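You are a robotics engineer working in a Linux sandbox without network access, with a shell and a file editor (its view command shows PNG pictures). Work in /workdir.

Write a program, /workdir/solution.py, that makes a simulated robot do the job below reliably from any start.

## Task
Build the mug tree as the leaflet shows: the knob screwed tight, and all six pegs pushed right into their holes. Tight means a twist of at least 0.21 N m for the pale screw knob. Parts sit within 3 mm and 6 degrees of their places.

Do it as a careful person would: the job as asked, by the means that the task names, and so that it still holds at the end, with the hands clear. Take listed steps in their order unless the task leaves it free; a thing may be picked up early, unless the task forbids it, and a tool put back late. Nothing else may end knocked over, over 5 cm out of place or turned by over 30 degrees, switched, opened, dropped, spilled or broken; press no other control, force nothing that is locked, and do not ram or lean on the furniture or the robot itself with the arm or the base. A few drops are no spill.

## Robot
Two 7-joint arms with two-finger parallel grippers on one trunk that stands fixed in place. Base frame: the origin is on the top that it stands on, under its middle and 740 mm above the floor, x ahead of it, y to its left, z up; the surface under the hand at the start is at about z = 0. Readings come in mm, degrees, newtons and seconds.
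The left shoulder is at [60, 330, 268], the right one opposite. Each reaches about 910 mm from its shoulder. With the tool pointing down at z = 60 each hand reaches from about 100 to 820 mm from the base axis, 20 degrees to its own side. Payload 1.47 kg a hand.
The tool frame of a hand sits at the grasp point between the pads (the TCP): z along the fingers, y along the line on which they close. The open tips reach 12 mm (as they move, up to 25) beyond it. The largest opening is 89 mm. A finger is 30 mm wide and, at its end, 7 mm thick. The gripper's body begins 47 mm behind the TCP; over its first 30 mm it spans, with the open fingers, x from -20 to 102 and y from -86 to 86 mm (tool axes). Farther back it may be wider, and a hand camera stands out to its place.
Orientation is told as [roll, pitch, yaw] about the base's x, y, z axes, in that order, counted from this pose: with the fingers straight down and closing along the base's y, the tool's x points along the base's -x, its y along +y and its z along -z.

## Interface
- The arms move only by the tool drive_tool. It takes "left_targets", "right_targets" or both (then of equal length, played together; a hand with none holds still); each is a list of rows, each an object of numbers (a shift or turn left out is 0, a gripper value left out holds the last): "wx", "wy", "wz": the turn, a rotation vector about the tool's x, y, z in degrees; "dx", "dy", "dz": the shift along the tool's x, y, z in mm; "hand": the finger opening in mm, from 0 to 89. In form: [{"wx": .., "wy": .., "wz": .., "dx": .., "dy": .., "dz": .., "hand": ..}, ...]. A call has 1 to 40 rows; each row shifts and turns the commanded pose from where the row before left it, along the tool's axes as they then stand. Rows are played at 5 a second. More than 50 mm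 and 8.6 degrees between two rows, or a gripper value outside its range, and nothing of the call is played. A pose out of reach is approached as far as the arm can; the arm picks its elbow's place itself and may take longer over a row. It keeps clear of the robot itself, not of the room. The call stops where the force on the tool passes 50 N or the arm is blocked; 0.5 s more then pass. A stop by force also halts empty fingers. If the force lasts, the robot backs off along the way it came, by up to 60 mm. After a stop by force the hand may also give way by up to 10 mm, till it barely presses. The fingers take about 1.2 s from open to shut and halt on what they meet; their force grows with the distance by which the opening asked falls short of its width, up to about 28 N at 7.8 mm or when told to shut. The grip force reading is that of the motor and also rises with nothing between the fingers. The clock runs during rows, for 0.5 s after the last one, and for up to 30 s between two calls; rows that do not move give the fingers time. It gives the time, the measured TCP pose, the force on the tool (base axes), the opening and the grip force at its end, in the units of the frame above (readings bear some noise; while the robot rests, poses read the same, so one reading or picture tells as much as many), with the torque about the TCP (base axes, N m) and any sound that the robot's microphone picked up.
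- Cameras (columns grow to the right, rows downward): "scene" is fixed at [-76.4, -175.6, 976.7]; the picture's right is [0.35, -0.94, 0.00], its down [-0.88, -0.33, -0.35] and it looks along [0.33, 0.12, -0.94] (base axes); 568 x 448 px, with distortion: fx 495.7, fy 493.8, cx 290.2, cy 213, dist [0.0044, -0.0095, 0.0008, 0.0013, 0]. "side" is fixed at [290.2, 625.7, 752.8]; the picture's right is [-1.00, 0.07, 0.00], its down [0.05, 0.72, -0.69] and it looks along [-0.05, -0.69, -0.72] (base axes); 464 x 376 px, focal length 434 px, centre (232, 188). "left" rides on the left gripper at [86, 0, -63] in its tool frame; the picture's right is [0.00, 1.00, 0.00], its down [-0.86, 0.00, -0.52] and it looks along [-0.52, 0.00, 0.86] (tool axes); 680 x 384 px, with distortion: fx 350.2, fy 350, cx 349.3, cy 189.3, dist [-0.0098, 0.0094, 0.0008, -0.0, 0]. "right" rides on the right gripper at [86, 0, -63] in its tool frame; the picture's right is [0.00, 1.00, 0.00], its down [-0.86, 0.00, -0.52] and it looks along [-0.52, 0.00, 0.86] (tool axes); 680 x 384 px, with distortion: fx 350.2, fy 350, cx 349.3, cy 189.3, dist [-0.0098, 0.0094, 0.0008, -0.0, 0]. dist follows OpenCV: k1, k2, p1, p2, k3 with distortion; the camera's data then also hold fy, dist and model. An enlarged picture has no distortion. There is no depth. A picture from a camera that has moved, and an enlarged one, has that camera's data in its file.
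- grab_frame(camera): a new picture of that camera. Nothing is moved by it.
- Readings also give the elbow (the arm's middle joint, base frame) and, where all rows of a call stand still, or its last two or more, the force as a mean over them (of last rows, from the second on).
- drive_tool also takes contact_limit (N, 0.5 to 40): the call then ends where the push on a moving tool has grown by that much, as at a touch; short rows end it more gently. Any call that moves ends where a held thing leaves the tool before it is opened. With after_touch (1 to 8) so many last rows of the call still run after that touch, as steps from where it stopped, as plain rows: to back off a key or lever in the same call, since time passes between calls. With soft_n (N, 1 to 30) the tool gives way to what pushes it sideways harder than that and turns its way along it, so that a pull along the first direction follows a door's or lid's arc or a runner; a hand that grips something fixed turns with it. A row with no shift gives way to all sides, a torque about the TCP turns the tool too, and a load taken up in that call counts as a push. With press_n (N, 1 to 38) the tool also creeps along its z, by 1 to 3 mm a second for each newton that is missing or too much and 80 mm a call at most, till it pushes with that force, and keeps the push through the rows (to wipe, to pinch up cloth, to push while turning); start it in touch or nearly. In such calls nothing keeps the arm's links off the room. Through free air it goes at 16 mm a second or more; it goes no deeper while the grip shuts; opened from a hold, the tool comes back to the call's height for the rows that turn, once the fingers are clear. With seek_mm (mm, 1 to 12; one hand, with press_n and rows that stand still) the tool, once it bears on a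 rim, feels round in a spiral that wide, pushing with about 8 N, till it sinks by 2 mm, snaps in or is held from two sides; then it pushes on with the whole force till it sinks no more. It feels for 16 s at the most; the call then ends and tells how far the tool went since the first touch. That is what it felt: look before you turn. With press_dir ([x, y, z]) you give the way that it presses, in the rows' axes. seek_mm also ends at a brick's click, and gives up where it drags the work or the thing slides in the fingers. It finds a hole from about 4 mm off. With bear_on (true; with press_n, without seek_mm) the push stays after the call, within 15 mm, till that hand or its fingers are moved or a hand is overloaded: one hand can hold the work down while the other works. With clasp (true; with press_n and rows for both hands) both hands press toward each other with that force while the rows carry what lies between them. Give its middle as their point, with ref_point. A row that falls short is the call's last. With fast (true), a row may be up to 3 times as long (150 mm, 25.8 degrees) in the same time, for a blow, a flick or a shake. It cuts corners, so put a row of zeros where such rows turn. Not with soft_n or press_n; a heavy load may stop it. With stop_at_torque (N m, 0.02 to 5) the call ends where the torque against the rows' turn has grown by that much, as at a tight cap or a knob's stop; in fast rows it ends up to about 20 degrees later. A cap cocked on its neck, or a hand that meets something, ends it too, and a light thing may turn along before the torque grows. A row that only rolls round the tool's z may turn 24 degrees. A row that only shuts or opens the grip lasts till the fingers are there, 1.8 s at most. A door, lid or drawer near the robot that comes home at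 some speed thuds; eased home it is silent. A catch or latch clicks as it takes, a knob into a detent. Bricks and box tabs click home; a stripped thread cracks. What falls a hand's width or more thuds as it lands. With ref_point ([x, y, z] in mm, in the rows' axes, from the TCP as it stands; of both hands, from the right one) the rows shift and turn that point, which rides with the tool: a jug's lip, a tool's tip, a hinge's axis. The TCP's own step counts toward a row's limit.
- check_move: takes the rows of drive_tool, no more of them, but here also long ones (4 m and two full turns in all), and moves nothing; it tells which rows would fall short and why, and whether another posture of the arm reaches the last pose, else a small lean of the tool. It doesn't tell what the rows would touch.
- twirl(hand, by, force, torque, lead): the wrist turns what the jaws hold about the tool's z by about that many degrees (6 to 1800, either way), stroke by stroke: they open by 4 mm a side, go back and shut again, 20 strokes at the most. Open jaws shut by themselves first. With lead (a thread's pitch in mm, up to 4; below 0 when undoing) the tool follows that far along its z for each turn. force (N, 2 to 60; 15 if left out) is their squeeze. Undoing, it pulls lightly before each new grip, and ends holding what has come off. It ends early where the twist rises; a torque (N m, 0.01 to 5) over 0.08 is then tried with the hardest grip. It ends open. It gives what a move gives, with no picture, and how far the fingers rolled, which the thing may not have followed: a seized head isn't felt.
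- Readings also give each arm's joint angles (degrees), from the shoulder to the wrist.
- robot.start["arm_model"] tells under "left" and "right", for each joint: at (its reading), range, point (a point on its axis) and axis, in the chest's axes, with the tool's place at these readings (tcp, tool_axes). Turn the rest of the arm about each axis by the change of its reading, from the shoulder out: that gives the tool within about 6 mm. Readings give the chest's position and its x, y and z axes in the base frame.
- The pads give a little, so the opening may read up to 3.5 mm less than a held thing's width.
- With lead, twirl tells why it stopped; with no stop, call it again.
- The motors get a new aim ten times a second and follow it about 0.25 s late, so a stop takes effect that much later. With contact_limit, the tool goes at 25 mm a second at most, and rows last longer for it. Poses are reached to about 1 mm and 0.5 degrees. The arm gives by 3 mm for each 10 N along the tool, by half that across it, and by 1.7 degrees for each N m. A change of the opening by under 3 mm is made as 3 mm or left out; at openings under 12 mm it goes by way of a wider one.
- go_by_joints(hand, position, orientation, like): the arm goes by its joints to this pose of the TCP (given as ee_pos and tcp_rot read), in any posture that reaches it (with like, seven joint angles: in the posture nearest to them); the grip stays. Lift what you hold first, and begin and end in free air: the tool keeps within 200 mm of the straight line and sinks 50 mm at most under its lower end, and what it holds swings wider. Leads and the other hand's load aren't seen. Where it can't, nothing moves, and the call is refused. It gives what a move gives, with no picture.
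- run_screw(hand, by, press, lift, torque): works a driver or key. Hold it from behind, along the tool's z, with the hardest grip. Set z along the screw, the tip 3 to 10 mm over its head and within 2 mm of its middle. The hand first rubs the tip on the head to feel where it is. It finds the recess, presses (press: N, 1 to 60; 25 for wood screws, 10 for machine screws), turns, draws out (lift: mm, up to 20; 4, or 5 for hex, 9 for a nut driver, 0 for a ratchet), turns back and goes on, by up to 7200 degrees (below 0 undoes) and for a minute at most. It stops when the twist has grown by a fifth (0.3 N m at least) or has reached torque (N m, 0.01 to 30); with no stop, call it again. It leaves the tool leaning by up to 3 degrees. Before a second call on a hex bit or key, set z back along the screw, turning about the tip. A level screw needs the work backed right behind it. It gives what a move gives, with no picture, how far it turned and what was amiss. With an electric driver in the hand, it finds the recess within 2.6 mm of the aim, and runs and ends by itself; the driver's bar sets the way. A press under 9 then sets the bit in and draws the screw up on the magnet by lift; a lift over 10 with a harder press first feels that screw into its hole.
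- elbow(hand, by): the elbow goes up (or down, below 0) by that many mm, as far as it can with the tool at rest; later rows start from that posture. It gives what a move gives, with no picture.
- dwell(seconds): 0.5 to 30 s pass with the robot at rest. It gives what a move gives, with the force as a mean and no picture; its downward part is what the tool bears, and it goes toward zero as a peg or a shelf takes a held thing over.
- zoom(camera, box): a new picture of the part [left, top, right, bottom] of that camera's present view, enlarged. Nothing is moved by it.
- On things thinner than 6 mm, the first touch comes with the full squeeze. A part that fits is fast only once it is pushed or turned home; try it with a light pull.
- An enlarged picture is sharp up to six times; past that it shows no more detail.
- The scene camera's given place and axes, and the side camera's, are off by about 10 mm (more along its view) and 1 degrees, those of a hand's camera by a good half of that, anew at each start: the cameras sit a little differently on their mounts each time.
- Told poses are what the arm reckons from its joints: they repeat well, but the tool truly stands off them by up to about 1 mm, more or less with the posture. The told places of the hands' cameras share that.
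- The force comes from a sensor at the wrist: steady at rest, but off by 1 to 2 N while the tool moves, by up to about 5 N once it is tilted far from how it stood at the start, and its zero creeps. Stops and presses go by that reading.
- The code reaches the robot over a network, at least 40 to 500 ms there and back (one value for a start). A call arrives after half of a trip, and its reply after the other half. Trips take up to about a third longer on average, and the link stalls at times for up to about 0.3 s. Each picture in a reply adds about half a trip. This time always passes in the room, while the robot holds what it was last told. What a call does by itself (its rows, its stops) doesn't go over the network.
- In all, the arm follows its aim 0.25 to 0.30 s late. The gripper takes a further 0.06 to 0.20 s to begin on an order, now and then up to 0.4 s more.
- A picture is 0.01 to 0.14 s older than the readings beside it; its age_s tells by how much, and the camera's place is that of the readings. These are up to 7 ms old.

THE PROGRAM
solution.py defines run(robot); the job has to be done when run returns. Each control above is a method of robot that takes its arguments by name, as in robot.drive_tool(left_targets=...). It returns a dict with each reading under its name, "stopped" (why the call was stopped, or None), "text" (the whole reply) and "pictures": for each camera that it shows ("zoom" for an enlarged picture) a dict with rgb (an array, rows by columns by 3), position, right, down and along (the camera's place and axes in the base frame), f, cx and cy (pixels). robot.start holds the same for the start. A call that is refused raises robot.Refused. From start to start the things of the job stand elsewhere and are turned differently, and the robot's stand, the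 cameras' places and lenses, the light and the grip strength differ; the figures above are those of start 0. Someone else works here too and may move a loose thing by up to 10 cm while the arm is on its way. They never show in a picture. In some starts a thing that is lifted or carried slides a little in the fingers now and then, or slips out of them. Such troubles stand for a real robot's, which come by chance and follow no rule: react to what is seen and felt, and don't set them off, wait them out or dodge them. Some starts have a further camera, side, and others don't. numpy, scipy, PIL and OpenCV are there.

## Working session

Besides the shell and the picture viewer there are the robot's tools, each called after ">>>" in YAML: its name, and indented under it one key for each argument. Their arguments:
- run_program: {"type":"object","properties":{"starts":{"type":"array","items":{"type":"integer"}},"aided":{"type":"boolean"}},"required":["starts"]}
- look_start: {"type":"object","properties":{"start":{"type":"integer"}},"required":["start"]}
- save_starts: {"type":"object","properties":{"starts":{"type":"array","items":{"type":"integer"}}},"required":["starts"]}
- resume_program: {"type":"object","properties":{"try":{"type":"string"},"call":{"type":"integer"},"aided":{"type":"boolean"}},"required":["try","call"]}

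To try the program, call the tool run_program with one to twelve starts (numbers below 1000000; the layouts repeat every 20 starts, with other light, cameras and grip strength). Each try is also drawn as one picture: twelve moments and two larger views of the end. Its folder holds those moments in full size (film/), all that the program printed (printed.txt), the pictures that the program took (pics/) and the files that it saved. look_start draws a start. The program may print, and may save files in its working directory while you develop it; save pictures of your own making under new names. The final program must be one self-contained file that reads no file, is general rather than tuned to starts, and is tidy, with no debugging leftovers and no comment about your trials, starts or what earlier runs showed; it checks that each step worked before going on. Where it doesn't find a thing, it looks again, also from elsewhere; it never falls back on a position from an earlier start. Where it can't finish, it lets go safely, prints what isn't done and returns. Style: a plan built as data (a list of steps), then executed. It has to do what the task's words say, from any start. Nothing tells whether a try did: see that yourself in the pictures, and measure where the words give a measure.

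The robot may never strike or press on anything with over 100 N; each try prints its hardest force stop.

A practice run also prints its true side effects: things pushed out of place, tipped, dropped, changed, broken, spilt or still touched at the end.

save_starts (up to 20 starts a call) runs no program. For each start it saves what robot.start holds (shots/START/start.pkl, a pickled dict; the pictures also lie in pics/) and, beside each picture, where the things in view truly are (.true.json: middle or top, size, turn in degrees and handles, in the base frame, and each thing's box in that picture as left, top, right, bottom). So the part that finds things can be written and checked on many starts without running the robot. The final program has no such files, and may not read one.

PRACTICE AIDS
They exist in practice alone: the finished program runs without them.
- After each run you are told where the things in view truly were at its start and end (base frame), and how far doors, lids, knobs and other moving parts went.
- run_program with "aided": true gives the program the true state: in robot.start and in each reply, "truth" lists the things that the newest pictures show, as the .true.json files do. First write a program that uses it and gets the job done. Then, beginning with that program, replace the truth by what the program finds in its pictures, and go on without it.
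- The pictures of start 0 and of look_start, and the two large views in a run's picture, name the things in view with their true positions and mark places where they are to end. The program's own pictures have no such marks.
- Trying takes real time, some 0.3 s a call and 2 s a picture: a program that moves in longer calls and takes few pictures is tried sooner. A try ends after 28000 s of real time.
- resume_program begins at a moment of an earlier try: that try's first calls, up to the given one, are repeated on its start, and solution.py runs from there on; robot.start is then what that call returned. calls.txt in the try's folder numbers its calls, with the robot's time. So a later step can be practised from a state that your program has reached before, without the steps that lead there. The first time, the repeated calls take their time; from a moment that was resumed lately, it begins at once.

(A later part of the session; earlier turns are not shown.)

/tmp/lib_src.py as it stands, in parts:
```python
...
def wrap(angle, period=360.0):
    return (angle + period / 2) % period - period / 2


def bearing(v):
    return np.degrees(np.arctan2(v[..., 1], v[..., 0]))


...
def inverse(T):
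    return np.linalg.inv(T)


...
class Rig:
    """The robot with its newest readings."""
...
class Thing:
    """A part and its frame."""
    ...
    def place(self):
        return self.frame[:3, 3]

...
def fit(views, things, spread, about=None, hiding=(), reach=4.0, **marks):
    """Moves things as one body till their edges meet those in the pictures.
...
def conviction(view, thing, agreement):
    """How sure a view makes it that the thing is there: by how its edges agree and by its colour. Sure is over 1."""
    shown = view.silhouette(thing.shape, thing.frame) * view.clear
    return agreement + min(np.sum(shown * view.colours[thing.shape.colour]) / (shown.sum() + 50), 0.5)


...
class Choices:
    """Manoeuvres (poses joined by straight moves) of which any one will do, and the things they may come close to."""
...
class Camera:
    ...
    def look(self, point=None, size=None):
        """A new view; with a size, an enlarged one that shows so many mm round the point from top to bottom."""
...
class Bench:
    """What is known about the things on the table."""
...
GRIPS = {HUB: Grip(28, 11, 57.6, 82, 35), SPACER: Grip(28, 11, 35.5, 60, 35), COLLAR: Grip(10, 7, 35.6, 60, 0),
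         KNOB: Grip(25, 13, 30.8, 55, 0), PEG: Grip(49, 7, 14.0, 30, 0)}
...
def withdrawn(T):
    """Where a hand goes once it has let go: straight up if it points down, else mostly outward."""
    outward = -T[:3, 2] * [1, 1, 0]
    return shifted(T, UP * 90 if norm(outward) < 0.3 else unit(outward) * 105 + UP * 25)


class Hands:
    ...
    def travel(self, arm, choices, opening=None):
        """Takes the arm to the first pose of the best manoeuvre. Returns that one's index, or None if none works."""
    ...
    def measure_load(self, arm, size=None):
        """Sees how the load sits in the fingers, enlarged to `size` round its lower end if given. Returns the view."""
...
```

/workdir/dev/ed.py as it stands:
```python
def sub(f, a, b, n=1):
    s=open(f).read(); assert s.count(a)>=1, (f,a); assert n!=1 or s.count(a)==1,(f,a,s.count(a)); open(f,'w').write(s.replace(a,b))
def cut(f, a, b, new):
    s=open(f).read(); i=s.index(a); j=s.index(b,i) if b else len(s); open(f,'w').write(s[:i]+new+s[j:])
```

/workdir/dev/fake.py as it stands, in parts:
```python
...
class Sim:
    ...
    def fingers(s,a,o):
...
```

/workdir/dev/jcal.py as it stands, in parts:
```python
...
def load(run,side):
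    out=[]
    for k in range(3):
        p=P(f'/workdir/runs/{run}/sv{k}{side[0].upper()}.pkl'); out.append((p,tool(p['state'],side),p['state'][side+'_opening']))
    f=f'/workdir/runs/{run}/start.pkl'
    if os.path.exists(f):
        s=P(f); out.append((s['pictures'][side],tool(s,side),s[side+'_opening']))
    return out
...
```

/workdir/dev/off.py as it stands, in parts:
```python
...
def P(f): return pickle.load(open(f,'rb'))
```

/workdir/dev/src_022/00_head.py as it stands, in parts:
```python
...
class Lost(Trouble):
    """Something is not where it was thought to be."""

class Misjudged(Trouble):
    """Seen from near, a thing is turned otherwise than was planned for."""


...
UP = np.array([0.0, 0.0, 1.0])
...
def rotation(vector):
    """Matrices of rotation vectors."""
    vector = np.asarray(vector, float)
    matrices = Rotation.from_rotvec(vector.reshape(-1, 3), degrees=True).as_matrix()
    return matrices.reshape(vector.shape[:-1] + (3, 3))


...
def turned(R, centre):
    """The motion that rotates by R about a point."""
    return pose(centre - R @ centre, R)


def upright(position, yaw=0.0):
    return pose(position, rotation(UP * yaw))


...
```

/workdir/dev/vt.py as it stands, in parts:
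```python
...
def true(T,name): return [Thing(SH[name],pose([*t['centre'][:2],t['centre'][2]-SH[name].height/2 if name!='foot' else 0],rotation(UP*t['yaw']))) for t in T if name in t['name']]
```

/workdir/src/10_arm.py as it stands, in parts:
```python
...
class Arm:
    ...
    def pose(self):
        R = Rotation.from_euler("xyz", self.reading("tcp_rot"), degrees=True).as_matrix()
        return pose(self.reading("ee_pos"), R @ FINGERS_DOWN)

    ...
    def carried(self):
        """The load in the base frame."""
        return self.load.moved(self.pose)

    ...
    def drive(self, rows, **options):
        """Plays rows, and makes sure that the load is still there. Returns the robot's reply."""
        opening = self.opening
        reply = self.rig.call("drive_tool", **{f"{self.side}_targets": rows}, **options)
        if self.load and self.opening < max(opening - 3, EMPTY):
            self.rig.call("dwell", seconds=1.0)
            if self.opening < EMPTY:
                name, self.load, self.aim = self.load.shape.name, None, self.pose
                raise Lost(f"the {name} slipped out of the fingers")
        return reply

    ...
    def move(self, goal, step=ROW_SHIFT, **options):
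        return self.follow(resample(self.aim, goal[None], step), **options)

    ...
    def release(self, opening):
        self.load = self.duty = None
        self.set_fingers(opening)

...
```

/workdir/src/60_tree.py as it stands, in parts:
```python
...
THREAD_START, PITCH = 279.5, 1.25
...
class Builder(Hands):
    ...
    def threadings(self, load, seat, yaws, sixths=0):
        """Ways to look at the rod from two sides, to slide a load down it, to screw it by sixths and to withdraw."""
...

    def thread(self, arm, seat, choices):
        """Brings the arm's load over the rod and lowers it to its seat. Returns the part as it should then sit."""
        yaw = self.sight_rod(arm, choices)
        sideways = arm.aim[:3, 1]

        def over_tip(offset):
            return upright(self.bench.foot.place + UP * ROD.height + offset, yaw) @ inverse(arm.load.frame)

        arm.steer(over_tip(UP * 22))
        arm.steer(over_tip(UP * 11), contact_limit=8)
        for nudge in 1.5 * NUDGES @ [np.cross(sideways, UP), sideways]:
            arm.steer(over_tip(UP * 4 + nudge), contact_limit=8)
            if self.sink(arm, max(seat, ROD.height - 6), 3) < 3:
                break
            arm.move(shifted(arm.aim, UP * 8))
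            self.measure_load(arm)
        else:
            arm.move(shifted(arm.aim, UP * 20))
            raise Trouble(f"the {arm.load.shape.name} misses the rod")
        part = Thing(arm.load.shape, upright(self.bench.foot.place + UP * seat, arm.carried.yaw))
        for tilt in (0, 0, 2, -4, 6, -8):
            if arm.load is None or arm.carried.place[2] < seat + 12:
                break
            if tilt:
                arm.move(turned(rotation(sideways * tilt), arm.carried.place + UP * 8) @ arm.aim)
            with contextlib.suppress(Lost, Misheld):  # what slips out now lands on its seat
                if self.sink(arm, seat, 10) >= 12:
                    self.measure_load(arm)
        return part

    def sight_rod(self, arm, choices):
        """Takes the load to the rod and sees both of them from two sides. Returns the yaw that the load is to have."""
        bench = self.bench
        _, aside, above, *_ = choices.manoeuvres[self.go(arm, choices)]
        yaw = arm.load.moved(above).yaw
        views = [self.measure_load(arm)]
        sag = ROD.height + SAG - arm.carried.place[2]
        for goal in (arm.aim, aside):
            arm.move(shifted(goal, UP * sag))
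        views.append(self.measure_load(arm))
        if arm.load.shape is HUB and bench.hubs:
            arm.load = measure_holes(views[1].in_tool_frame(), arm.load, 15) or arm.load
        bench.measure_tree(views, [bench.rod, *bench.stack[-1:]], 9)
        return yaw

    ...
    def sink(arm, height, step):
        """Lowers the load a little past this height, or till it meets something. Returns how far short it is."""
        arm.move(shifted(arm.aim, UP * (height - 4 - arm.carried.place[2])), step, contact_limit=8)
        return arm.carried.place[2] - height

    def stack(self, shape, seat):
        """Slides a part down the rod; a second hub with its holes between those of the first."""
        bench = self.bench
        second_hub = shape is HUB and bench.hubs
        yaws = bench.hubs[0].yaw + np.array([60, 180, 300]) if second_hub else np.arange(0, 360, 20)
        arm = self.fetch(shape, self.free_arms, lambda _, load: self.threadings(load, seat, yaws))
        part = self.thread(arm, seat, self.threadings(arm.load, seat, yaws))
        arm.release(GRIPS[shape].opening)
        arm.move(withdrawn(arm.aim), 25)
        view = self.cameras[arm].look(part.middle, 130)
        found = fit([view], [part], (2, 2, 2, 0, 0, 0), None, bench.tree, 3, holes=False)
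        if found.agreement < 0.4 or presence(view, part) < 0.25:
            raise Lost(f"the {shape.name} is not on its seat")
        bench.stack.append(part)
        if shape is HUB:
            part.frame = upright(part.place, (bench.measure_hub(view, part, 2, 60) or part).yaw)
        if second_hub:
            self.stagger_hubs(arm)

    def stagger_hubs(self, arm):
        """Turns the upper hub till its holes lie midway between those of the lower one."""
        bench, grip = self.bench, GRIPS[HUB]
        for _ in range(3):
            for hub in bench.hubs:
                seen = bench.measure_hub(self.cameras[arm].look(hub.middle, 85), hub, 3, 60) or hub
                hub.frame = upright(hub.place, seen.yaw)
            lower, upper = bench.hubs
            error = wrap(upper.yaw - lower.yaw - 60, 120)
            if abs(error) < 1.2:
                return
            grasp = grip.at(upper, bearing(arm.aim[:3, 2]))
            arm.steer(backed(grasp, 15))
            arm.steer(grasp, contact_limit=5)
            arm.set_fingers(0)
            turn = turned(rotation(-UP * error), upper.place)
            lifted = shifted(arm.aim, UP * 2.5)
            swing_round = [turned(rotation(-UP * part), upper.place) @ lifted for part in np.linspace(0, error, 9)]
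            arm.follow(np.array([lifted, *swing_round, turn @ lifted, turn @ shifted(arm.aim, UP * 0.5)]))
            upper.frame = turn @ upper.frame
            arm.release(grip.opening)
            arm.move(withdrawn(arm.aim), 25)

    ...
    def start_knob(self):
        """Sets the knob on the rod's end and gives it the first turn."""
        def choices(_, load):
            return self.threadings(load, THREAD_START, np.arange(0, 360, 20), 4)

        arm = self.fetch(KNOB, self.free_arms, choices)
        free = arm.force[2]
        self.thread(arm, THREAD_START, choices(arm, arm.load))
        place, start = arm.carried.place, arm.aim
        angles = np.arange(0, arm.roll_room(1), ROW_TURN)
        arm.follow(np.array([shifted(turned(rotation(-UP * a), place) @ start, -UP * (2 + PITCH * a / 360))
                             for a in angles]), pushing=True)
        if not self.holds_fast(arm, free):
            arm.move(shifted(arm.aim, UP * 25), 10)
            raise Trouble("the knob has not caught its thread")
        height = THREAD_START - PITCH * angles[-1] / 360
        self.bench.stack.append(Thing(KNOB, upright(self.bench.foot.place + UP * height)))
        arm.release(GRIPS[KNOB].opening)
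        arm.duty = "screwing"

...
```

```bash
cd /workdir && cat > /tmp/e1.py <<'EOF'
import sys; sys.path.insert(0,'dev')
from ed import *
sub('src/00_head.py','''class Misjudged(Trouble):''','''class Slipped(Lost):
    """A part has left the fingers."""


class Misjudged(Trouble):''')
sub('src/10_arm.py','raise Lost(f"the {name} slipped out of the fingers")','raise Slipped(f"the {name} slipped out of the fingers")')
f='src/60_tree.py'
sub(f,'''    def thread(self, arm, seat, choices):
        """Brings the arm's load over the rod and lowers it to its seat. Returns the part as it should then sit."""
        yaw = self.sight_rod(arm, choices)
        sideways''','''    def thread(self, arm, seat, yaw):
        """Brings the arm's load over the rod's tip and lowers it to its seat."""
        sideways''')
cut(f,'''        part = Thing(arm.load.shape, upright(self.bench.foot.place + UP * seat, arm.carried.yaw))''','''    def sight_rod''','''        for tilt in (0, 0, 2, -4, 6, -8):
            if arm.carried.place[2] < seat + 12:
                break
            if tilt:
                arm.move(turned(rotation(sideways * tilt), arm.carried.place + UP * 8) @ arm.aim)
            if self.sink(arm, seat, 10) >= 12:
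                with contextlib.suppress(Misheld):
                    self.measure_load(arm)

''')
cut(f,'''        part = self.thread(arm, seat, self.threadings(arm.load, seat, yaws))''','''        bench.stack.append(part)''','''        yaw = self.sight_rod(arm, self.threadings(arm.load, seat, yaws))
        with contextlib.suppress(Slipped):  # what slips out over the rod may well land on its seat
            self.thread(arm, seat, yaw)
        arm.release(GRIPS[shape].opening)
        arm.move(withdrawn(arm.aim), 25)
        part = Thing(shape, upright(bench.foot.place + UP * seat, yaw))
        view = self.see_seated(arm, part)
''')
sub(f,'''    def stagger_hubs(self, arm):''','''    def see_seated(self, arm, part):
        """A view that shows the part on its seat. In doubt, the arm looks from other sides too."""
        start = arm.aim
        for turn in (0, 40, -40):
            aside = turned(rotation(UP * turn), part.place) @ start
            if turn == 0 or self.travel(arm, Choices([[aside] * 2])) is not None:
                view = self.cameras[arm].look(part.middle, 130)
                found = fit([view], [part], (2, 2, 2, 0, 0, 0), None, self.bench.tree, 3, holes=False)
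                if conviction(view, part, found.agreement) > 1.15:
                    return view
        raise Lost(f"the {part.shape.name} is not on its seat")

    def stagger_hubs(self, arm):''')
sub(f,'''        self.thread(arm, THREAD_START, choices(arm, arm.load))''','''        self.thread(arm, THREAD_START, self.sight_rod(arm, choices(arm, arm.load)))''')
EOF
python3 /tmp/e1.py; cat dev/ed.py; sed -n 40,135p src/60_tree.py; ls shots | tr '\n' ' '; cat dev/fake.py
```

```text
def sub(f, a, b, n=1):
    s=open(f).read(); assert s.count(a)>=1, (f,a); assert n!=1 or s.count(a)==1,(f,a,s.count(a)); open(f,'w').write(s.replace(a,b))
def cut(f, a, b, new):
    s=open(f).read(); i=s.index(a); j=s.index(b,i) if b else len(s); open(f,'w').write(s[:i]+new+s[j:])
        manoeuvres = []
        for yaw in yaws:
            above, *seated = (upright(self.bench.foot.place + UP * z, yaw - turn) @ inverse(load.frame)
                              for z, turn in [(ROD.height + SAG, 0)] + [(seat, 60 * k) for k in range(sixths + 1)])
            manoeuvres.append([above @ pose([0, 40, 0]), above @ pose([0, -40, 0]), above, *seated, withdrawn(seated[-1])])
        return Choices(manoeuvres, self.bench.tree)

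    def thread(self, arm, seat, yaw):
        """Brings the arm's load over the rod's tip and lowers it to its seat."""
        sideways = arm.aim[:3, 1]

        def over_tip(offset):
            return upright(self.bench.foot.place + UP * ROD.height + offset, yaw) @ inverse(arm.load.frame)

        arm.steer(over_tip(UP * 22))
        arm.steer(over_tip(UP * 11), contact_limit=8)
        for nudge in 1.5 * NUDGES @ [np.cross(sideways, UP), sideways]:
            arm.steer(over_tip(UP * 4 + nudge), contact_limit=8)
            if self.sink(arm, max(seat, ROD.height - 6), 3) < 3:
                break
            arm.move(shifted(arm.aim, UP * 8))
            self.measure_load(arm)
        else:
            arm.move(shifted(arm.aim, UP * 20))
            raise Trouble(f"the {arm.load.shape.name} misses the rod")
        for tilt in (0, 0, 2, -4, 6, -8):
            if arm.carried.place[2] < seat + 12:
                break
            if tilt:
                arm.move(turned(rotation(sideways * tilt), arm.carried.place + UP * 8) @ arm.aim)
            if self.sink(arm, seat, 10) >= 12:
                with contextlib.suppress(Misheld):
                    self.measure_load(arm)

    def sight_rod(self, arm, choices):
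        """Takes the load to the rod and sees both of them from two sides. Returns the yaw that the load is to have."""
        bench = self.bench
        _, aside, above, *_ = choices.manoeuvres[self.go(arm, choices)]
        yaw = arm.load.moved(above).yaw
        views = [self.measure_load(arm)]
        sag = ROD.height + SAG - arm.carried.place[2]
        for goal in (arm.aim, aside):
            arm.move(shifted(goal, UP * sag))
        views.append(self.measure_load(arm))
        if arm.load.shape is HUB and bench.hubs:
            arm.load = measure_holes(views[1].in_tool_frame(), arm.load, 15) or arm.load
        bench.measure_tree(views, [bench.rod, *bench.stack[-1:]], 9)
        return yaw

    @staticmethod
    def sink(arm, height, step):
        """Lowers the load a little past this height, or till it meets something. Returns how far short it is."""
        arm.move(shifted(arm.aim, UP * (height - 4 - arm.carried.place[2])), step, contact_limit=8)
        return arm.carried.place[2] - height

    def stack(self, shape, seat):
        """Slides a part down the rod; a second hub with its holes between those of the first."""
        bench = self.bench
        second_hub = shape is HUB and bench.hubs
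        yaws = bench.hubs[0].yaw + np.array([60, 180, 300]) if second_hub else np.arange(0, 360, 20)
        arm = self.fetch(shape, self.free_arms, lambda _, load: self.threadings(load, seat, yaws))
        yaw = self.sight_rod(arm, self.threadings(arm.load, seat, yaws))
        with contextlib.suppress(Slipped):  # what slips out over the rod may well land on its seat
            self.thread(arm, seat, yaw)
        arm.release(GRIPS[shape].opening)
        arm.move(withdrawn(arm.aim), 25)
        part = Thing(shape, upright(bench.foot.place + UP * seat, yaw))
        view = self.see_seated(arm, part)
        bench.stack.append(part)
        if shape is HUB:
            part.frame = upright(part.place, (bench.measure_hub(view, part, 2, 60) or part).yaw)
        if second_hub:
            self.stagger_hubs(arm)

    def see_seated(self, arm, part):
        """A view that shows the part on its seat. In doubt, the arm looks from other sides too."""
        start = arm.aim
        for turn in (0, 40, -40):
            aside = turned(rotation(UP * turn), part.place) @ start
            if turn == 0 or self.travel(arm, Choices([[aside] * 2])) is not None:
                view = self.cameras[arm].look(part.middle, 130)
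                found = fit([view], [part], (2, 2, 2, 0, 0, 0), None, self.bench.tree, 3, holes=False)
                if conviction(view, part, found.agreement) > 1.15:
                    return view
        raise Lost(f"the {part.shape.name} is not on its seat")

    def stagger_hubs(self, arm):
        """Turns the upper hub till its holes lie midway between those of the lower one."""
        bench, grip = self.bench, GRIPS[HUB]
        for _ in range(3):
            for hub in bench.hubs:
                seen = bench.measure_hub(self.cameras[arm].look(hub.middle, 85), hub, 3, 60) or hub
                hub.frame = upright(hub.place, seen.yaw)
            lower, upper = bench.hubs
            error = wrap(upper.yaw - lower.yaw - 60, 120)
            if abs(error) < 1.2:
0 1 10 11 12 13 14 15 16 17 18 19 2 3 4 5 6 7 8 9 # crude offline stand-in: python3 dev/fake.py N [N...]   (env DROP=shape:count, MOVE=shape, V=1)
import sys,os; sys.stdout.reconfigure(line_buffering=True); sys.path.insert(0,'/workdir/dev')
os.environ['OMP_NUM_THREADS']=os.environ['OPENBLAS_NUM_THREADS']='1'
from off import *
if os.environ.get('SPY'): os.makedirs('/tmp/spy%s'%sys.argv[1],exist_ok=True); os.chdir('/tmp/spy%s'%sys.argv[1])
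L=lib(*['/workdir/dev/spy.py',*os.environ.get('X','').split()]*bool(os.environ.get('SPY'))); from lib import *
cv2.setNumThreads(1); exec(open('/workdir/dev/extra_geo.py').read())
np.set_printoptions(suppress=True,linewidth=200,precision=1)
COL={'pale':(205,178,118),'red':(135,70,48),'dark':(62,50,42),'steel':(200,205,210),'brown':(110,82,48)}
TABLE=(142,126,104)
TM=Turned('mallet','brown',[(33,0),(37,12),(35,70),(28,88),(13,100),(13,220),(17,230),(10,240)])
EXTRA={4:(645,-390),13:(180,-449),14:(109,-520)}
class Sim:
    class Refused(Exception): pass
    def __init__(s,n):
        s.rng=np.random.default_rng(n); n%=20
        s.start=P(f'/workdir/shots/{n}/start.pkl'); T={}
        for f in glob.glob(f'/workdir/shots/{n}/pics/*.true.json'):
            for t in json.load(open(f))['things']: T[tuple(t['centre'])]=t
        s.things=[]; s.leaflet=upright([495,590,0],2); s.block=None
        for t in T.values():
            c=np.array([*t['centre'][:2],0.]); nm=t['name']
            if 'leaflet' in nm: s.leaflet=upright(c,t['yaw']+90)@pose([-96.5,0,0])
            elif 'block' in nm: pass
            elif 'foot' in nm: s.foot=Thing(FOOT,upright(c)); s.rod=Thing(ROD,upright(c))
            elif 'mallet' in nm: s.things.append(Thing(TM,upright(c)))
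            else:
                sh={'hub':HUB,'spacer':SPACER,'collar':COLLAR,'knob':KNOB,'peg':PEG}[nm.split()[-1]]
                s.things.append(Thing(sh,shifted(lying(sh,t['yaw']+180),c) if t['tilt'] else upright(c+UP*8*(sh is PEG),t['yaw'])))
        if n in EXTRA: s.things.append(Thing(TM,upright([*EXTRA[n],0])))
        s.sockets=[t.place.copy() for t in s.things if t.shape is PEG]
        s.wall=Bench(Rig(s)).wall; s.tree=[s.foot,s.rod]; s.clock=0; s.calls=0; s.pics=0; s.low=(99,''); s.screwed=0; s.j3=0
        s.arm={}
        for side in ('left','right'):
            lk=Linkage(s.start,side); j=np.array(s.start[side+'_joint angles']); T=lk.forward(j[None])[0][0]
            s.arm[side]=dict(lk=lk,j=j,T=T,o=88.8,held=None,fixed=None,F=np.zeros(3),tq=0.)
        s.start.update(s.reply()|{'pictures':s.start['pictures']})
        s.slide=os.environ.get('SLIDE') and os.environ['SLIDE'].split(':'); s.drop=os.environ.get('DROP'); s.mv=os.environ.get('MOVE'); s.carry=0
    def reply(s,stopped=None,text=''):
        r=dict(stopped=stopped,text=text,clock=s.clock,pictures={}); s.calls+=1
        for k,a in s.arm.items():
            r|={k+'_ee_pos':a['T'][:3,3].round(1),k+'_tcp_rot':Rotation.from_matrix(a['T'][:3,:3]@FINGERS_DOWN).as_euler('xyz',degrees=True).round(1),k+'_contact_force':a['F'],k+'_ft_torque':[0,0,a['tq']],k+'_opening':a['o'],k+'_joint angles':a['j'],k+'_gripper_force':0}
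        return r
    def dwell(s,seconds): s.clock+=seconds; return s.reply()
    def go_by_joints(s,hand,position,orientation,like):
        a=s.arm[hand]; j,sh=a['lk'].follow(np.array(like),a['T'][None,None]); s.clock+=2
        if sh.max()>2: print('   by joints refused',a['j'],like); raise s.Refused()
        dev=norm(a['lk'].forward(np.linspace(a['j'],j[0,0],20))[0][:,:3,3]-a['T'][:3,3]).max()
        if dev>200: print('   by joints strays',dev,a['j'],j[0,0]); raise s.Refused()
        a['j']=j[0,0]; return s.reply()
    def poses(s,a,rows):
        T=a['T']; out=[]
        for r in rows: T=T@pose([r.get(k,0) for k in('dx','dy','dz')],rotation([r.get(k,0) for k in('wx','wy','wz')])); out.append(T)
        return np.array(out)
    def check_move(s,**k):
        (key,rows),=k.items(); a=s.arm[key.split('_')[0]]; _,short=a['lk'].follow(a['j'],resample(a['T'],s.poses(a,rows),30,6)[None])
        return dict(text='would fall short' if short.max()>8 else 'ok')
    def blocked(s,a,T):
        if a['held']:
            t=a['held'][0]; F=T@a['held'][1]; p=F[:3,3]
            if t.shape is PEG:
                return any(norm(p-m)<30 and (m-p)@ax>22 for m,ax in s.holes())
            if norm((p-s.foot.place)[:2])<20 and p[2]>90:
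                if norm((p-s.foot.place)[:2])>2.5: return p[2]<281
                return p[2]<(279.5 if t.shape is KNOB else max([98]+[u.place[2]+u.shape.height for u in s.tree[2:]]))
            return apply(F,t.shape.rings().reshape(-1,3))[:,2].min()<0
        tip=apply(T,[0,0,fingertip_reach(a['o'])]); c=min((apply(T,[x,0,fingertip_reach(a["o"])]) for x in (-15,15)),key=lambda p:p[2])
        if a['o']>55 and norm((c-s.foot.place)[:2])<70 and c[2]<19: return True
        for u in s.tree:
            q=apply(inverse(u.frame),tip)
            if u.shape is PEG and a['o']<5 and norm(q[:2])<6 and q[2]<95: return True
    def holes(s): return [(apply(h.frame,hole(g)[0]),h.frame[:3,:3]@hole(g)[1]) for h in s.tree if h.shape is HUB for g in HOLE_BEARINGS]
    def fingers(s,a,o):
        if o>a['o']+1:
            if a['held']:
                t=a['held'][0]; p=t.place; a['held']=None
                if t.shape is PEG and any(norm(p-m)<30 for m,_ in s.holes()):
                    for m,ax in s.holes():
                        if norm(p-m)<30: s.err.append(norm(np.cross(p-m,ax))); s.rolls.append(round(float(np.degrees(np.arcsin(min(1,abs(a['T'][2,1])/.766)))))); t.frame=pose(m-22*ax,swing(UP,ax)); s.tree.append(t); s.things.remove(t)
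                elif p[2]>90 and norm((p-s.foot.place)[:2])<20:
                    if t.upside_down: print('   UPSIDE DOWN ON ROD',t.shape.name)
                    if t.shape is not KNOB: t.frame=upright(s.foot.place+UP*max([98]+[u.place[2]+u.shape.height for u in s.tree[2:]]),t.yaw)
                    s.tree.append(t); s.things.remove(t)
                elif t.upside_down: t.frame=upright(p*[1,1,0],t.yaw)@turned(rotation([180,0,0]),t.shape.middle)
                elif t.upright and (t.shape is not PEG or p[2]<20): t.frame=upright(p*[1,1,0],t.yaw)
                else: t.frame=shifted(lying(t.shape,bearing(t.axis)),t.middle*[1,1,0])@upright(0,s.rng.uniform(0,360))
            a['fixed']=None; a['o']=min(o,88.8); a['tq']=0
        elif o<a['o']-1 and not a['held'] and not a['fixed']:
            a['o']=o
            for t in s.things+s.tree:
                if t.shape in GRIPS and o<10:
                    g=GRIPS[t.shape]; q=apply(inverse(a['T'])@t.frame,UP*g.height)
                    if abs(q[0])<15 and abs(q[1])<12 and -10<q[2]<fingertip_reach(g.width):
                        a['o']=g.width
                        if t in s.tree: a['fixed']=t
                        else: a['held']=(t,pose([0,-q[1],0])@inverse(a['T'])@t.frame); s.carry=0
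    err=[]
    def drive_tool(s,contact_limit=None,stop_at_torque=None,press_n=None,press_dir=None,bear_on=None,seek_mm=None,**k):
        (key,rows),=k.items(); side=key.split('_')[0]; a=s.arm[side]; stop=None
        assert 1<=len(rows)<=40
        for r in rows:
            sh,tu=norm(np.array([r.get(k,0) for k in('dx','dy','dz')])),np.array([r.get(k,0) for k in('wx','wy','wz')])
            assert sh<=50 and (norm(tu)<=8.6 or (norm(tu[:2])<1e-3 and abs(tu[2])<=24)),r
        for r,T in zip(rows,s.poses(a,rows)):
            if 'hand' in r: s.clock+=abs(max(r['hand'],a['o']*bool(a['held'] or a['fixed']))-a['o'])/75; s.fingers(a,r['hand'])
            d=norm(T[:3,3]-a['T'][:3,3]); s.clock+=max(.2,d/25 if contact_limit else 0)
            if contact_limit:
                for q in line(a['T'],T,int(d*3)+1):
                    if s.blocked(a,q): T=q; stop='the force on the tool changed by as much as was asked'; break
            turn=-bearing((T@inverse(a['T']))[:3,0]); f=a['fixed']
            if f and f.shape is KNOB:
                if s.screwed<2500 or s.pressed(side):
                    s.screwed+=turn; f.frame=upright(s.foot.place+UP*max(270,279-s.screwed/360*1.25)); a['tq']=np.clip((s.screwed-2500)/60,0,.29)
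                    if stop_at_torque and a['tq']>stop_at_torque: stop='the torque grew'
                else:
                    for u in s.tree: u.frame=turned(rotation(-UP*turn*.9),s.foot.place.copy())@u.frame
            elif f: f.frame=turned(rotation(-UP*turn),s.foot.place.copy())@f.frame
            j,short=a['lk'].follow(a['j'],T[None,None]); a['j']=j[0,0]; a['T']=T; s.j3=max(s.j3,abs(a['j'][2]))
            if short.max()>4: print('   SHORT',side,a['j'],short); a['T']=a['lk'].forward(a['j'][None])[0][0]
            if a['held']:
                t=a['held'][0]; t.frame=T@a['held'][1]; s.carry+=d
                if s.drop and t.shape.name==s.drop and s.carry>150:
                    s.drop=None; a['held']=None; a['o']=0; stop='left the tool'; y=s.rng.uniform(0,360); t.frame=shifted(upright(0,y)@turned(rotation([180,0,0]),t.shape.middle) if os.environ.get('FLIP') else lying(t.shape,y)@upright(0,y*7),s.spot(t)); print('   DROPPED to',t.middle)
                elif s.slide and t.shape.name==s.slide[0] and s.carry>float(s.slide[2]):
                    a['held']=(t,a['held'][1]@pose(-UP*float(s.slide[1]))); t.frame=T@a['held'][1]; s.slide=None; print('   SLID at',t.place)
            s.room(side,a)
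            if s.mv:
                for t in s.things:
                    if t.shape.name==s.mv and norm(t.middle-T[:3,3])<170:
                        s.mv=None; d=s.spot(t)-t.middle*[1,1,0]; print('   MOVED by',d)
                        for u in s.things:
                            if u is t or (t.shape is PEG and u.shape is PEG): u.frame=shifted(u.frame,d)
                        if t.shape is PEG: s.sockets=[p+d for p in s.sockets]
                        break
            if stop: break
        a['F']=np.zeros(3)
        if a['held'] and a['held'][0].shape is KNOB: a['F'][2]=np.clip((279-a['held'][0].place[2])*2.5,-6,6)
        if a['held'] and a['held'][0].shape is PEG and any(norm(a['held'][0].place-m)<30 for m,_ in s.holes()): pass
        s.clock+=.8; return s.reply(stop)
    def spot(s,t):
        while True:
            p=t.middle*[1,1,0]+heading(s.rng.uniform(0,360))*s.rng.uniform(40,float(os.environ.get('FAR',100)))
            if s.obst([u for u in s.things if u is t or t.shape is u.shape is PEG and t.upright and t.place[2]<9],t.shape is not PEG or t.place[2]>9).gap(np.r_[p+UP*70,0][None]*[1,1,0,0]+[0,0,22,0])[0]>(45 if t.shape is not PEG else 52) and -40<p[0]<680 and abs(p[1])<560 and norm(p[:2]-[60,330])>110 and norm(p[:2]-[60,-330])>110: return p
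    def pressed(s,side):
        o=s.arm['left' if side=='right' else 'right']; return o['o']>55 and norm(o['T'][:3,3]-s.foot.place)<100
    def obst(s,skip=(),block=True):
        o=Obstacles(TRUNK+[(*p[:2],30,0,28) for p in s.sockets if block],[],s.leaflet,s.wall)
        for t in s.things+s.tree:
            if t not in skip:
                if t.upright: o.cylinders+=t.cylinders()
                else: o.balls+=list(t.balls())
        return o
    def balls(s,a):
        h=hand_balls(a['o']); return np.r_[np.c_[apply(a['T'],h[:,:3]),h[:,3]],a['lk'].balls(a['j'][None])[0]]
    def room(s,side,a):
        tip=apply(a['T'],[0,0,15]); skip=[t for t in s.things+s.tree if norm(t.middle-tip)<(62 if t.shape is not FOOT else 90)]+[b['held'][0] for b in s.arm.values() if b['held']]
        o=s.obst(skip); o.balls=o.balls+list(s.balls(s.arm['left' if side=='right' else 'right'])); g=o.gap(s.balls(a))
        if g.min()<s.low[0]: 
            q=s.balls(a)[g.argmin()][None]; parts=dict(cyl=Obstacles(o.cylinders),balls=Obstacles(balls=o.balls),leaf=Obstacles(leaflet=o.leaflet,wall=(UP*0,999)),wall=Obstacles(wall=o.wall),table=Obstacles())
            s.low=(round(float(g.min()),1),f'{side} ball{g.argmin()} {q[0,:3].round()} {min(parts,key=lambda k:parts[k].gap(q)[0]-(k=="table")*.1)} t={s.clock:.0f}')
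    def render(s,side,box):
        a=s.arm[side]; lens=s.start['pictures'][side]; H,W=lens['rgb'].shape[:2]; z=W/(box[2]-box[0]) if box else 1; o=box[:2] if box else (0,0)
        pic=dict(rgb=np.zeros((H,W,3),np.uint8),f=lens['f']*z,cx=(lens['cx']-o[0])*z,cy=(lens['cy']-o[1])*z); v=View(pic,a['T']@pose(CAMERA_PLACE,CAMERA_AXES))
        im=np.empty((H,W,3),np.uint8); im[:]=TABLE; items=[]
        def poly(p,c,hull=True):
            if (v.depth(p)>3).all():
                q=np.clip(v.project(p),-9000,9000).astype(np.float32); cv2.fillConvexPoly(im2,np.round((cv2.convexHull(q)*2+.5)*8).astype(np.int32),c,shift=3)
        im2=cv2.resize(im,None,fx=2,fy=2)
        for p in s.sockets: poly(np.array(list(itertools.product((-26,26),(-26,26),(0,28))))+p*[1,1,0],(135,115,88))
        poly(apply(s.leaflet,LEAFLET_FACE),(205,212,215))
        for t in s.things+s.tree:
            sh=t.shape; prof=sh.profile
            if sh is ROD: prof=np.array([(4,max([98]+[u.place[2]+u.shape.height for u in s.tree[2:] if u.shape is not PEG])),*prof[1:]])
            if sh is ROD and prof[0,1]>279: continue
            lo=20 if sh is PEG and (t.upright and t.place[2]<9) else 24 if sh is PEG and t in s.tree else -1
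            if lo>0: prof=np.r_[[[5,lo]],prof[1:]]
            rings=apply(t.frame,Turned('','',prof).rings(48)); items.append((norm(t.middle-v.eye)-(60 if sh is ROD or (sh is PEG and t.place[2]>100 and (v.eye-s.foot.place)@(t.axis*[1,1,0])>0) else 0)+200*(sh is FOOT),t,rings))
        for _,t,rings in sorted(items,key=lambda i:-i[0]):
            for r0,r1 in zip(rings,rings[1:]): poly(np.r_[r0,r1],COL[t.shape.colour] if t not in s.tree or t.shape is PEG else tuple(int(c*(1-.12*(s.tree.index(t)%2))) for c in COL[t.shape.colour]))
            for g in HOLE_BEARINGS if t.shape is HUB else ():
                if unit(apply(inverse(t.frame),v.eye)-hole(g)[0])@heading(g)>.1: poly(apply(t.frame,hole_rim(g,heading(np.arange(0,360,15.)))),(90,70,40))
            e=apply(inverse(t.frame),v.eye)
            if t.shape.bore and (e[2]>t.shape.height or e[2]<0): poly(apply(t.frame,heading(np.arange(0,360,15.))*4.6+UP*t.shape.height*(e[2]>0)),(50,40,30))
        for b in finger_blocks(a['o'])[:4]: poly(apply(a['T'],b),(35,35,36))
        pic['rgb']=np.clip(cv2.resize(im2,(W,H),interpolation=cv2.INTER_AREA)+s.noise,0,255).astype(np.uint8); s.pics+=1
        if os.environ.get('V'): cv2.imwrite(f'/tmp/fk/{s.pics:03d}.png',pic['rgb'][...,::-1])
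        return pic
    noise=np.random.default_rng(0).normal(0,1.5,(384,680,3)).astype(np.float32)
    def grab_frame(s,camera): return s.reply()|{'pictures':{camera:s.render(camera,None)}}
    def zoom(s,camera,box): return s.reply()|{'pictures':{'zoom':s.render(camera,box)}}
L.camera_mount=lambda views:(pose(CAMERA_PLACE,CAMERA_AXES),1.0)
if os.environ.get('WHY'):
    from why import why
    _go=L.Hands.go
    def go(h,arm,choices,opening=None):
        try: return _go(h,arm,choices,opening)
        except L.Trouble as t:
            if 'no way' in str(t):
                print(t,arm.aim[:3,3],arm.joints,'other',h.rig.other(arm).aim[:3,3],h.rig.other(arm).duty,h.rig.other(arm).joints); why(L,L.Planner(arm,h.bench,opening,arm.load),choices); sys.exit()
            raise
    L.Hands.go=go
if __name__=='__main__':
    os.makedirs('/tmp/fk',exist_ok=True); co=L.carry_out
    for n in map(int,sys.argv[1:]):
        s=Sim(n); s.noise=np.resize(Sim.noise,s.start['pictures']['left']['rgb'].shape); s.err=[]; s.rolls=[]; t0=time.time(); marks=[]; L.find_wall=lambda v:s.wall
        def spy(b,name,*a):
            r=co(b,name,*a); marks.append(round(s.clock)); s.b=b; return r
        L.carry_out=spy; print('== layout',n,{k.name:sum(t.shape is k for t in s.things) for k in KIT if sum(t.shape is k for t in s.things)!=KIT[k]} or '')
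        L.run(s); print('  ',marks,'calls',s.calls,'pics',s.pics,'gap',s.low,'j3',round(s.j3),'err',np.round(max(s.err+[0]),1),'rolls',s.rolls,'cpu %.0f'%(time.time()-t0),flush=True)
```

```bash
cd /workdir && cat dev/off.py dev/vf.py | head -90; cat > dev/t47.py <<'EOF'
# start-only leaflet errors on all saved starts
import sys,re; sys.path.insert(0,'/workdir/dev')
from vf import *
class R:
    def __init__(s,st): s.start=st
for d in sorted(glob.glob('shots/*'),key=lambda p:int(p.split('/')[1]))+sorted(glob.glob('runs/*/start.pkl')):
    if d.startswith('shots'):
        st=P(d+'/start.pkl'); T=[t for f in glob.glob(d+'/pics/*.true.json') for t in json.load(open(f))['things']]
    else: st=P(d); T=st.get('truth') or []
    tl=[t for t in T if 'leaflet' in t['name']]
    out=[]
    for drop in (None,'side'):
        s2=dict(st); s2['pictures']={k:v for k,v in st['pictures'].items() if k!=drop}
        if drop and 'side' not in st['pictures']: continue
        b=Bench(Rig(R(s2)))
        if b.leaflet is None: out.append('None'); continue
        if tl:
            Tl=upright([*tl[0]['centre'][:2],0],tl[0]['yaw']+90)@pose([-96.5,0,0]); out.append(((inverse(Tl)@b.leaflet)[:2,3].round().tolist(),round(wrap(bearing(b.leaflet[:3,0])-bearing(Tl[:3,0]))),len(b.overviews)))
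        else: out.append(('?',b.leaflet[:2,3].round().tolist(),round(bearing(b.leaflet[:3,0]))))
    print(d,'side' in st['pictures'],out, tl and np.round(tl[0]['centre'][:2]).tolist())
EOF
timeout 550 python3 dev/t47.py
```

```text
import sys,pickle,glob,json,time
sys.path.insert(0,'/workdir/dev')
def lib(*extra):
    g={'__name__':'lib'}; import types; m=types.ModuleType('lib'); sys.modules['lib']=m
    src=''.join(open(f).read() for f in sorted(glob.glob('/workdir/src/*.py'))+list(extra))
    open('/tmp/lib_src.py','w').write(src)
    exec(compile(src,'/tmp/lib_src.py','exec'),m.__dict__); return m
class Fake:
    class Refused(Exception): pass
    def __init__(s,n): s.start=pickle.load(open(f'/workdir/shots/{n}/start.pkl','rb'))
def P(f): return pickle.load(open(f,'rb'))
# view/redo logged fits: python3 dev/vf.py RUN fit#...   (red = prior, green = result)
import sys,os; sys.path.insert(0,'/workdir/dev')
from off import *
if 'lib' not in sys.modules: lib()
L=sys.modules['lib']; from lib import *
np.set_printoptions(suppress=True,linewidth=200,precision=2)
SH={s.name:s for s in (HUB,SPACER,COLLAR,KNOB,PEG,FOOT,ROD)}; SH['disc']=DISC; SH['block']=Turned("block","pale",[(12,0),(12,20)])
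def rd(run): return run if '/' in run else glob.glob(f'/workdir/runs/{run}')[0]
def V(run,n,frame=None,tool=None,table=None,in_way=None):
    d=P(f'{rd(run)}/v{n:03d}.pkl'); p=d['pic']; p['rgb']=cv2.imdecode(p['rgb'],1)
    v=View(p,d['frame'] if frame is None else frame,d['table'] if table is None else table,d['tool'] if tool is None else tool,d['opening'],d['in_way'] if in_way is None else in_way); v.truth=d['truth']; v.side=d['side']; v.n=n; return v
_f={}
def F(run,k):
    if run not in _f: _f[run]=P(f'{rd(run)}/fits.pkl')
    f=dict(_f[run][k]); f['views']=[V(run,*a) for a in f['views']]
    for key in('things','hiding'): f[key]=[Thing(SH[n],T) for n,T in f[key] if n in SH]
    return f
def img(v,scale=1):
    im=(255*np.clip((v.light-6)/255,0,1)**.7).astype(np.uint8)[...,::-1].copy()
    return cv2.resize(im,None,fx=scale,fy=scale,interpolation=cv2.INTER_CUBIC)
def dots(im,v,pts,c,scale=1):
    for q in (v.project(pts)+.5)*scale-.5: cv2.circle(im,tuple(np.round(np.clip(q,-999,9999)*8).astype(int)),9,c,-1,cv2.LINE_AA,3)
def show(ims,cols=2):
    h=max(i.shape[0] for i in ims); w=max(i.shape[1] for i in ims); out=np.zeros((h*(-(-len(ims)//cols)),w*min(cols,len(ims)),3),np.uint8)
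    for k,i in enumerate(ims): out[k//cols*h:k//cols*h+i.shape[0],k%cols*w:k%cols*w+i.shape[1]]=i
    cv2.imwrite('/workdir/dev/m.png',out)
def drawfit(f,scale=1,motion=None):
    out=[]
    for v in f['views']:
        im=img(v,scale)
        for M,c in((np.eye(4),(0,0,255)),(f['motion'] if motion is None else motion,(0,255,0))): dots(im,v,visible_edges(v,[t.moved(M) for t in f['things']],f['hiding'],**f['marks']).points,c,scale)
        out.append(im)
    return out
if __name__=='__main__':
    sc=float(os.environ.get('S',1)); show([i for k in sys.argv[2:] for i in (drawfit(F(sys.argv[1],int(k)),sc)[-int(os.environ.get('N',9)):] if k[0]!='v' else [img(V(sys.argv[1],int(k[1:])),sc)])],int(os.environ.get('C',2)))
shots/0 True [([5.0, 0.0], -1, 4), ([5.0, 0.0], -1, 3)] [531.0, 143.0]
shots/1 True ['None', ([-3.0, 7.0], -1, 3)] [659.0, 162.0]
shots/2 True ['None', 'None'] [540.0, 342.0]
shots/3 True [([15.0, -0.0], 0, 3), 'None'] [541.0, 279.0]
shots/4 True [('?', [495.0, 500.0], 2), ('?', [490.0, 490.0], 4)] []
shots/5 True [([-2.0, 2.0], 0, 4), ([-8.0, -2.0], -1, 3)] [638.0, 365.0]
shots/6 True [([1.0, -20.0], 1, 3), ([6.0, -21.0], 1, 2)] [629.0, 169.0]
shots/7 True [([9.0, 23.0], 1, 4), ([3.0, 13.0], -3, 3)] [599.0, 540.0]
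shots/8 True [([2.0, 3.0], -1, 4), ([2.0, -2.0], -1, 3)] [629.0, 404.0]
shots/9 True [([-5.0, -12.0], -1, 4), ([28.0, -7.0], -4, 3)] [618.0, 318.0]
shots/10 True [([9.0, -7.0], -2, 4), ([4.0, -6.0], -2, 3)] [669.0, 300.0]
shots/11 True [([2.0, -25.0], 1, 3), ([2.0, -20.0], 1, 2)] [498.0, 240.0]
shots/12 True [([6.0, -4.0], 0, 4), ([6.0, -4.0], 0, 3)] [649.0, 123.0]
shots/13 True [([-7.0, -10.0], 0, 4), ([-7.0, -10.0], 0, 3)] [782.0, 112.0]
shots/14 True [([0.0, -2.0], 1, 4), ([-3.0, -6.0], -1, 3)] [686.0, 100.0]
shots/15 True [([14.0, 0.0], 1, 4), 'None'] [642.0, 235.0]
shots/16 True [([8.0, -1.0], -4, 4), ([18.0, -2.0], -6, 3)] [648.0, 377.0]
shots/17 True [([0.0, 8.0], 2, 4), ([0.0, -8.0], 1, 3)] [624.0, 137.0]
shots/18 True [([17.0, 8.0], 0, 4), ([1.0, -0.0], 1, 3)] [555.0, 305.0]
shots/19 True [([0.0, -3.0], 1, 4), ([4.0, -8.0], 1, 3)] [645.0, 201.0]
runs/010_start20/start.pkl True [([-4.0, -5.0], 1, 4), ([-4.0, -5.0], 1, 3)] [531.0, 143.0]
runs/010_start24/start.pkl True [('?', [495.0, 495.0], 2), ('?', [495.0, 495.0], 1)] []
runs/010_start26/start.pkl True [([21.0, 2.0], 0, 4), ([15.0, -2.0], -5, 3)] [629.0, 169.0]
runs/010_start31/start.pkl True [([-7.0, 0.0], 0, 4), ([3.0, -10.0], 3, 3)] [498.0, 240.0]
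runs/010_start33/start.pkl True [('?', [720.0, 160.0], -32), ('?', [705.0, 165.0], -33)] []
runs/010_start34/start.pkl True [([-3.0, 1.0], -1, 4), ([-3.0, -6.0], -1, 3)] [686.0, 100.0]
runs/015_start1/start.pkl True ['None', ([-3.0, 7.0], -1, 3)] [659.0, 162.0]
runs/015_start2/start.pkl True ['None', 'None'] [540.0, 342.0]
runs/015_start3/start.pkl True [([15.0, -0.0], 0, 3), 'None'] [541.0, 279.0]
runs/015_start5/start.pkl True [([-2.0, 2.0], 0, 4), ([-8.0, -2.0], -1, 3)] [638.0, 365.0]
runs/016_start1/start.pkl True ['None', ([-3.0, 7.0], -1, 3)] [659.0, 162.0]
runs/016_start12/start.pkl True [([6.0, -4.0], 0, 4), ([6.0, -4.0], 0, 3)] [649.0, 123.0]
runs/016_start2/start.pkl True ['None', 'None'] [540.0, 342.0]
runs/016_start3/start.pkl True [([15.0, -0.0], 0, 3), 'None'] [541.0, 279.0]
runs/017_start1/start.pkl True ['None', ([-3.0, 7.0], -1, 3)] [659.0, 162.0]
runs/017_start12/start.pkl True [([6.0, -4.0], 0, 4), ([6.0, -4.0], 0, 3)] [649.0, 123.0]
runs/017_start2/start.pkl True ['None', 'None'] [540.0, 342.0]
runs/017_start3/start.pkl True [([15.0, -0.0], 0, 3), 'None'] [541.0, 279.0]
runs/020_start41/start.pkl True [([1.0, -4.0], -1, 4), ([-10.0, -7.0], -1, 3)] [659.0, 162.0]
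runs/020_start44/start.pkl True [([1.0, 3.0], 0, 4), ([31.0, 2.0], 0, 3)] [596.0, 499.0]
runs/020_start53/start.pkl True [([14.0, 4.0], -2, 4), ([14.0, 4.0], 0, 3)] [782.0, 112.0]
runs/021_start60/start.pkl True [([0.0, 5.0], -1, 4), ([0.0, 5.0], -1, 3)] [531.0, 143.0]
runs/021_start67/start.pkl True [([7.0, -2.0], -1, 3), ([7.0, -2.0], -1, 2)] [599.0, 540.0]
runs/021_start71/start.pkl True [([2.0, -35.0], -1, 4), 'None'] [498.0, 240.0]
runs/021_start73/start.pkl True [([7.0, 5.0], 0, 4), ([11.0, 8.0], 0, 3)] [782.0, 112.0]
runs/022_start86/start.pkl True [([-0.0, -4.0], 0, 4), ([4.0, -5.0], 2, 3)] [629.0, 169.0]
runs/022_start87/start.pkl True [([3.0, 8.0], -1, 3), ([5.0, -22.0], 1, 2)] [599.0, 540.0]
runs/022_start89/start.pkl True [([-4.0, 8.0], 0, 4), ([-4.0, 8.0], 0, 3)] [618.0, 318.0]
runs/022_start94/start.pkl True [([11.0, -5.0], -1, 4), ([11.0, -5.0], -1, 3)] [686.0, 100.0]
runs/022_start96/start.pkl True [([4.0, 4.0], 1, 4), ([4.0, 4.0], 1, 3)] [648.0, 377.0]
runs/022_start97/start.pkl True [([-3.0, -2.0], 0, 4), ([19.0, 1.0], -4, 3)] [624.0, 138.0]
runs/022_start98/start.pkl True [([0.0, -5.0], -1, 4), ([0.0, -5.0], -1, 3)] [555.0, 305.0]
runs/022_start99/start.pkl True [([0.0, -3.0], 1, 4), ([-5.0, -2.0], -1, 3)] [645.0, 201.0]
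runs/023_start0/start.pkl True [([5.0, 0.0], -1, 4), ([5.0, 0.0], -1, 3)] [531.0, 143.0]
runs/023_start1/start.pkl True ['None', ([-3.0, 7.0], -1, 3)] [659.0, 162.0]
runs/023_start2/start.pkl True ['None', 'None'] [540.0, 342.0]
runs/023_start20/start.pkl True [([-4.0, -5.0], 1, 4), ([-4.0, -5.0], 1, 3)] [531.0, 143.0]
```

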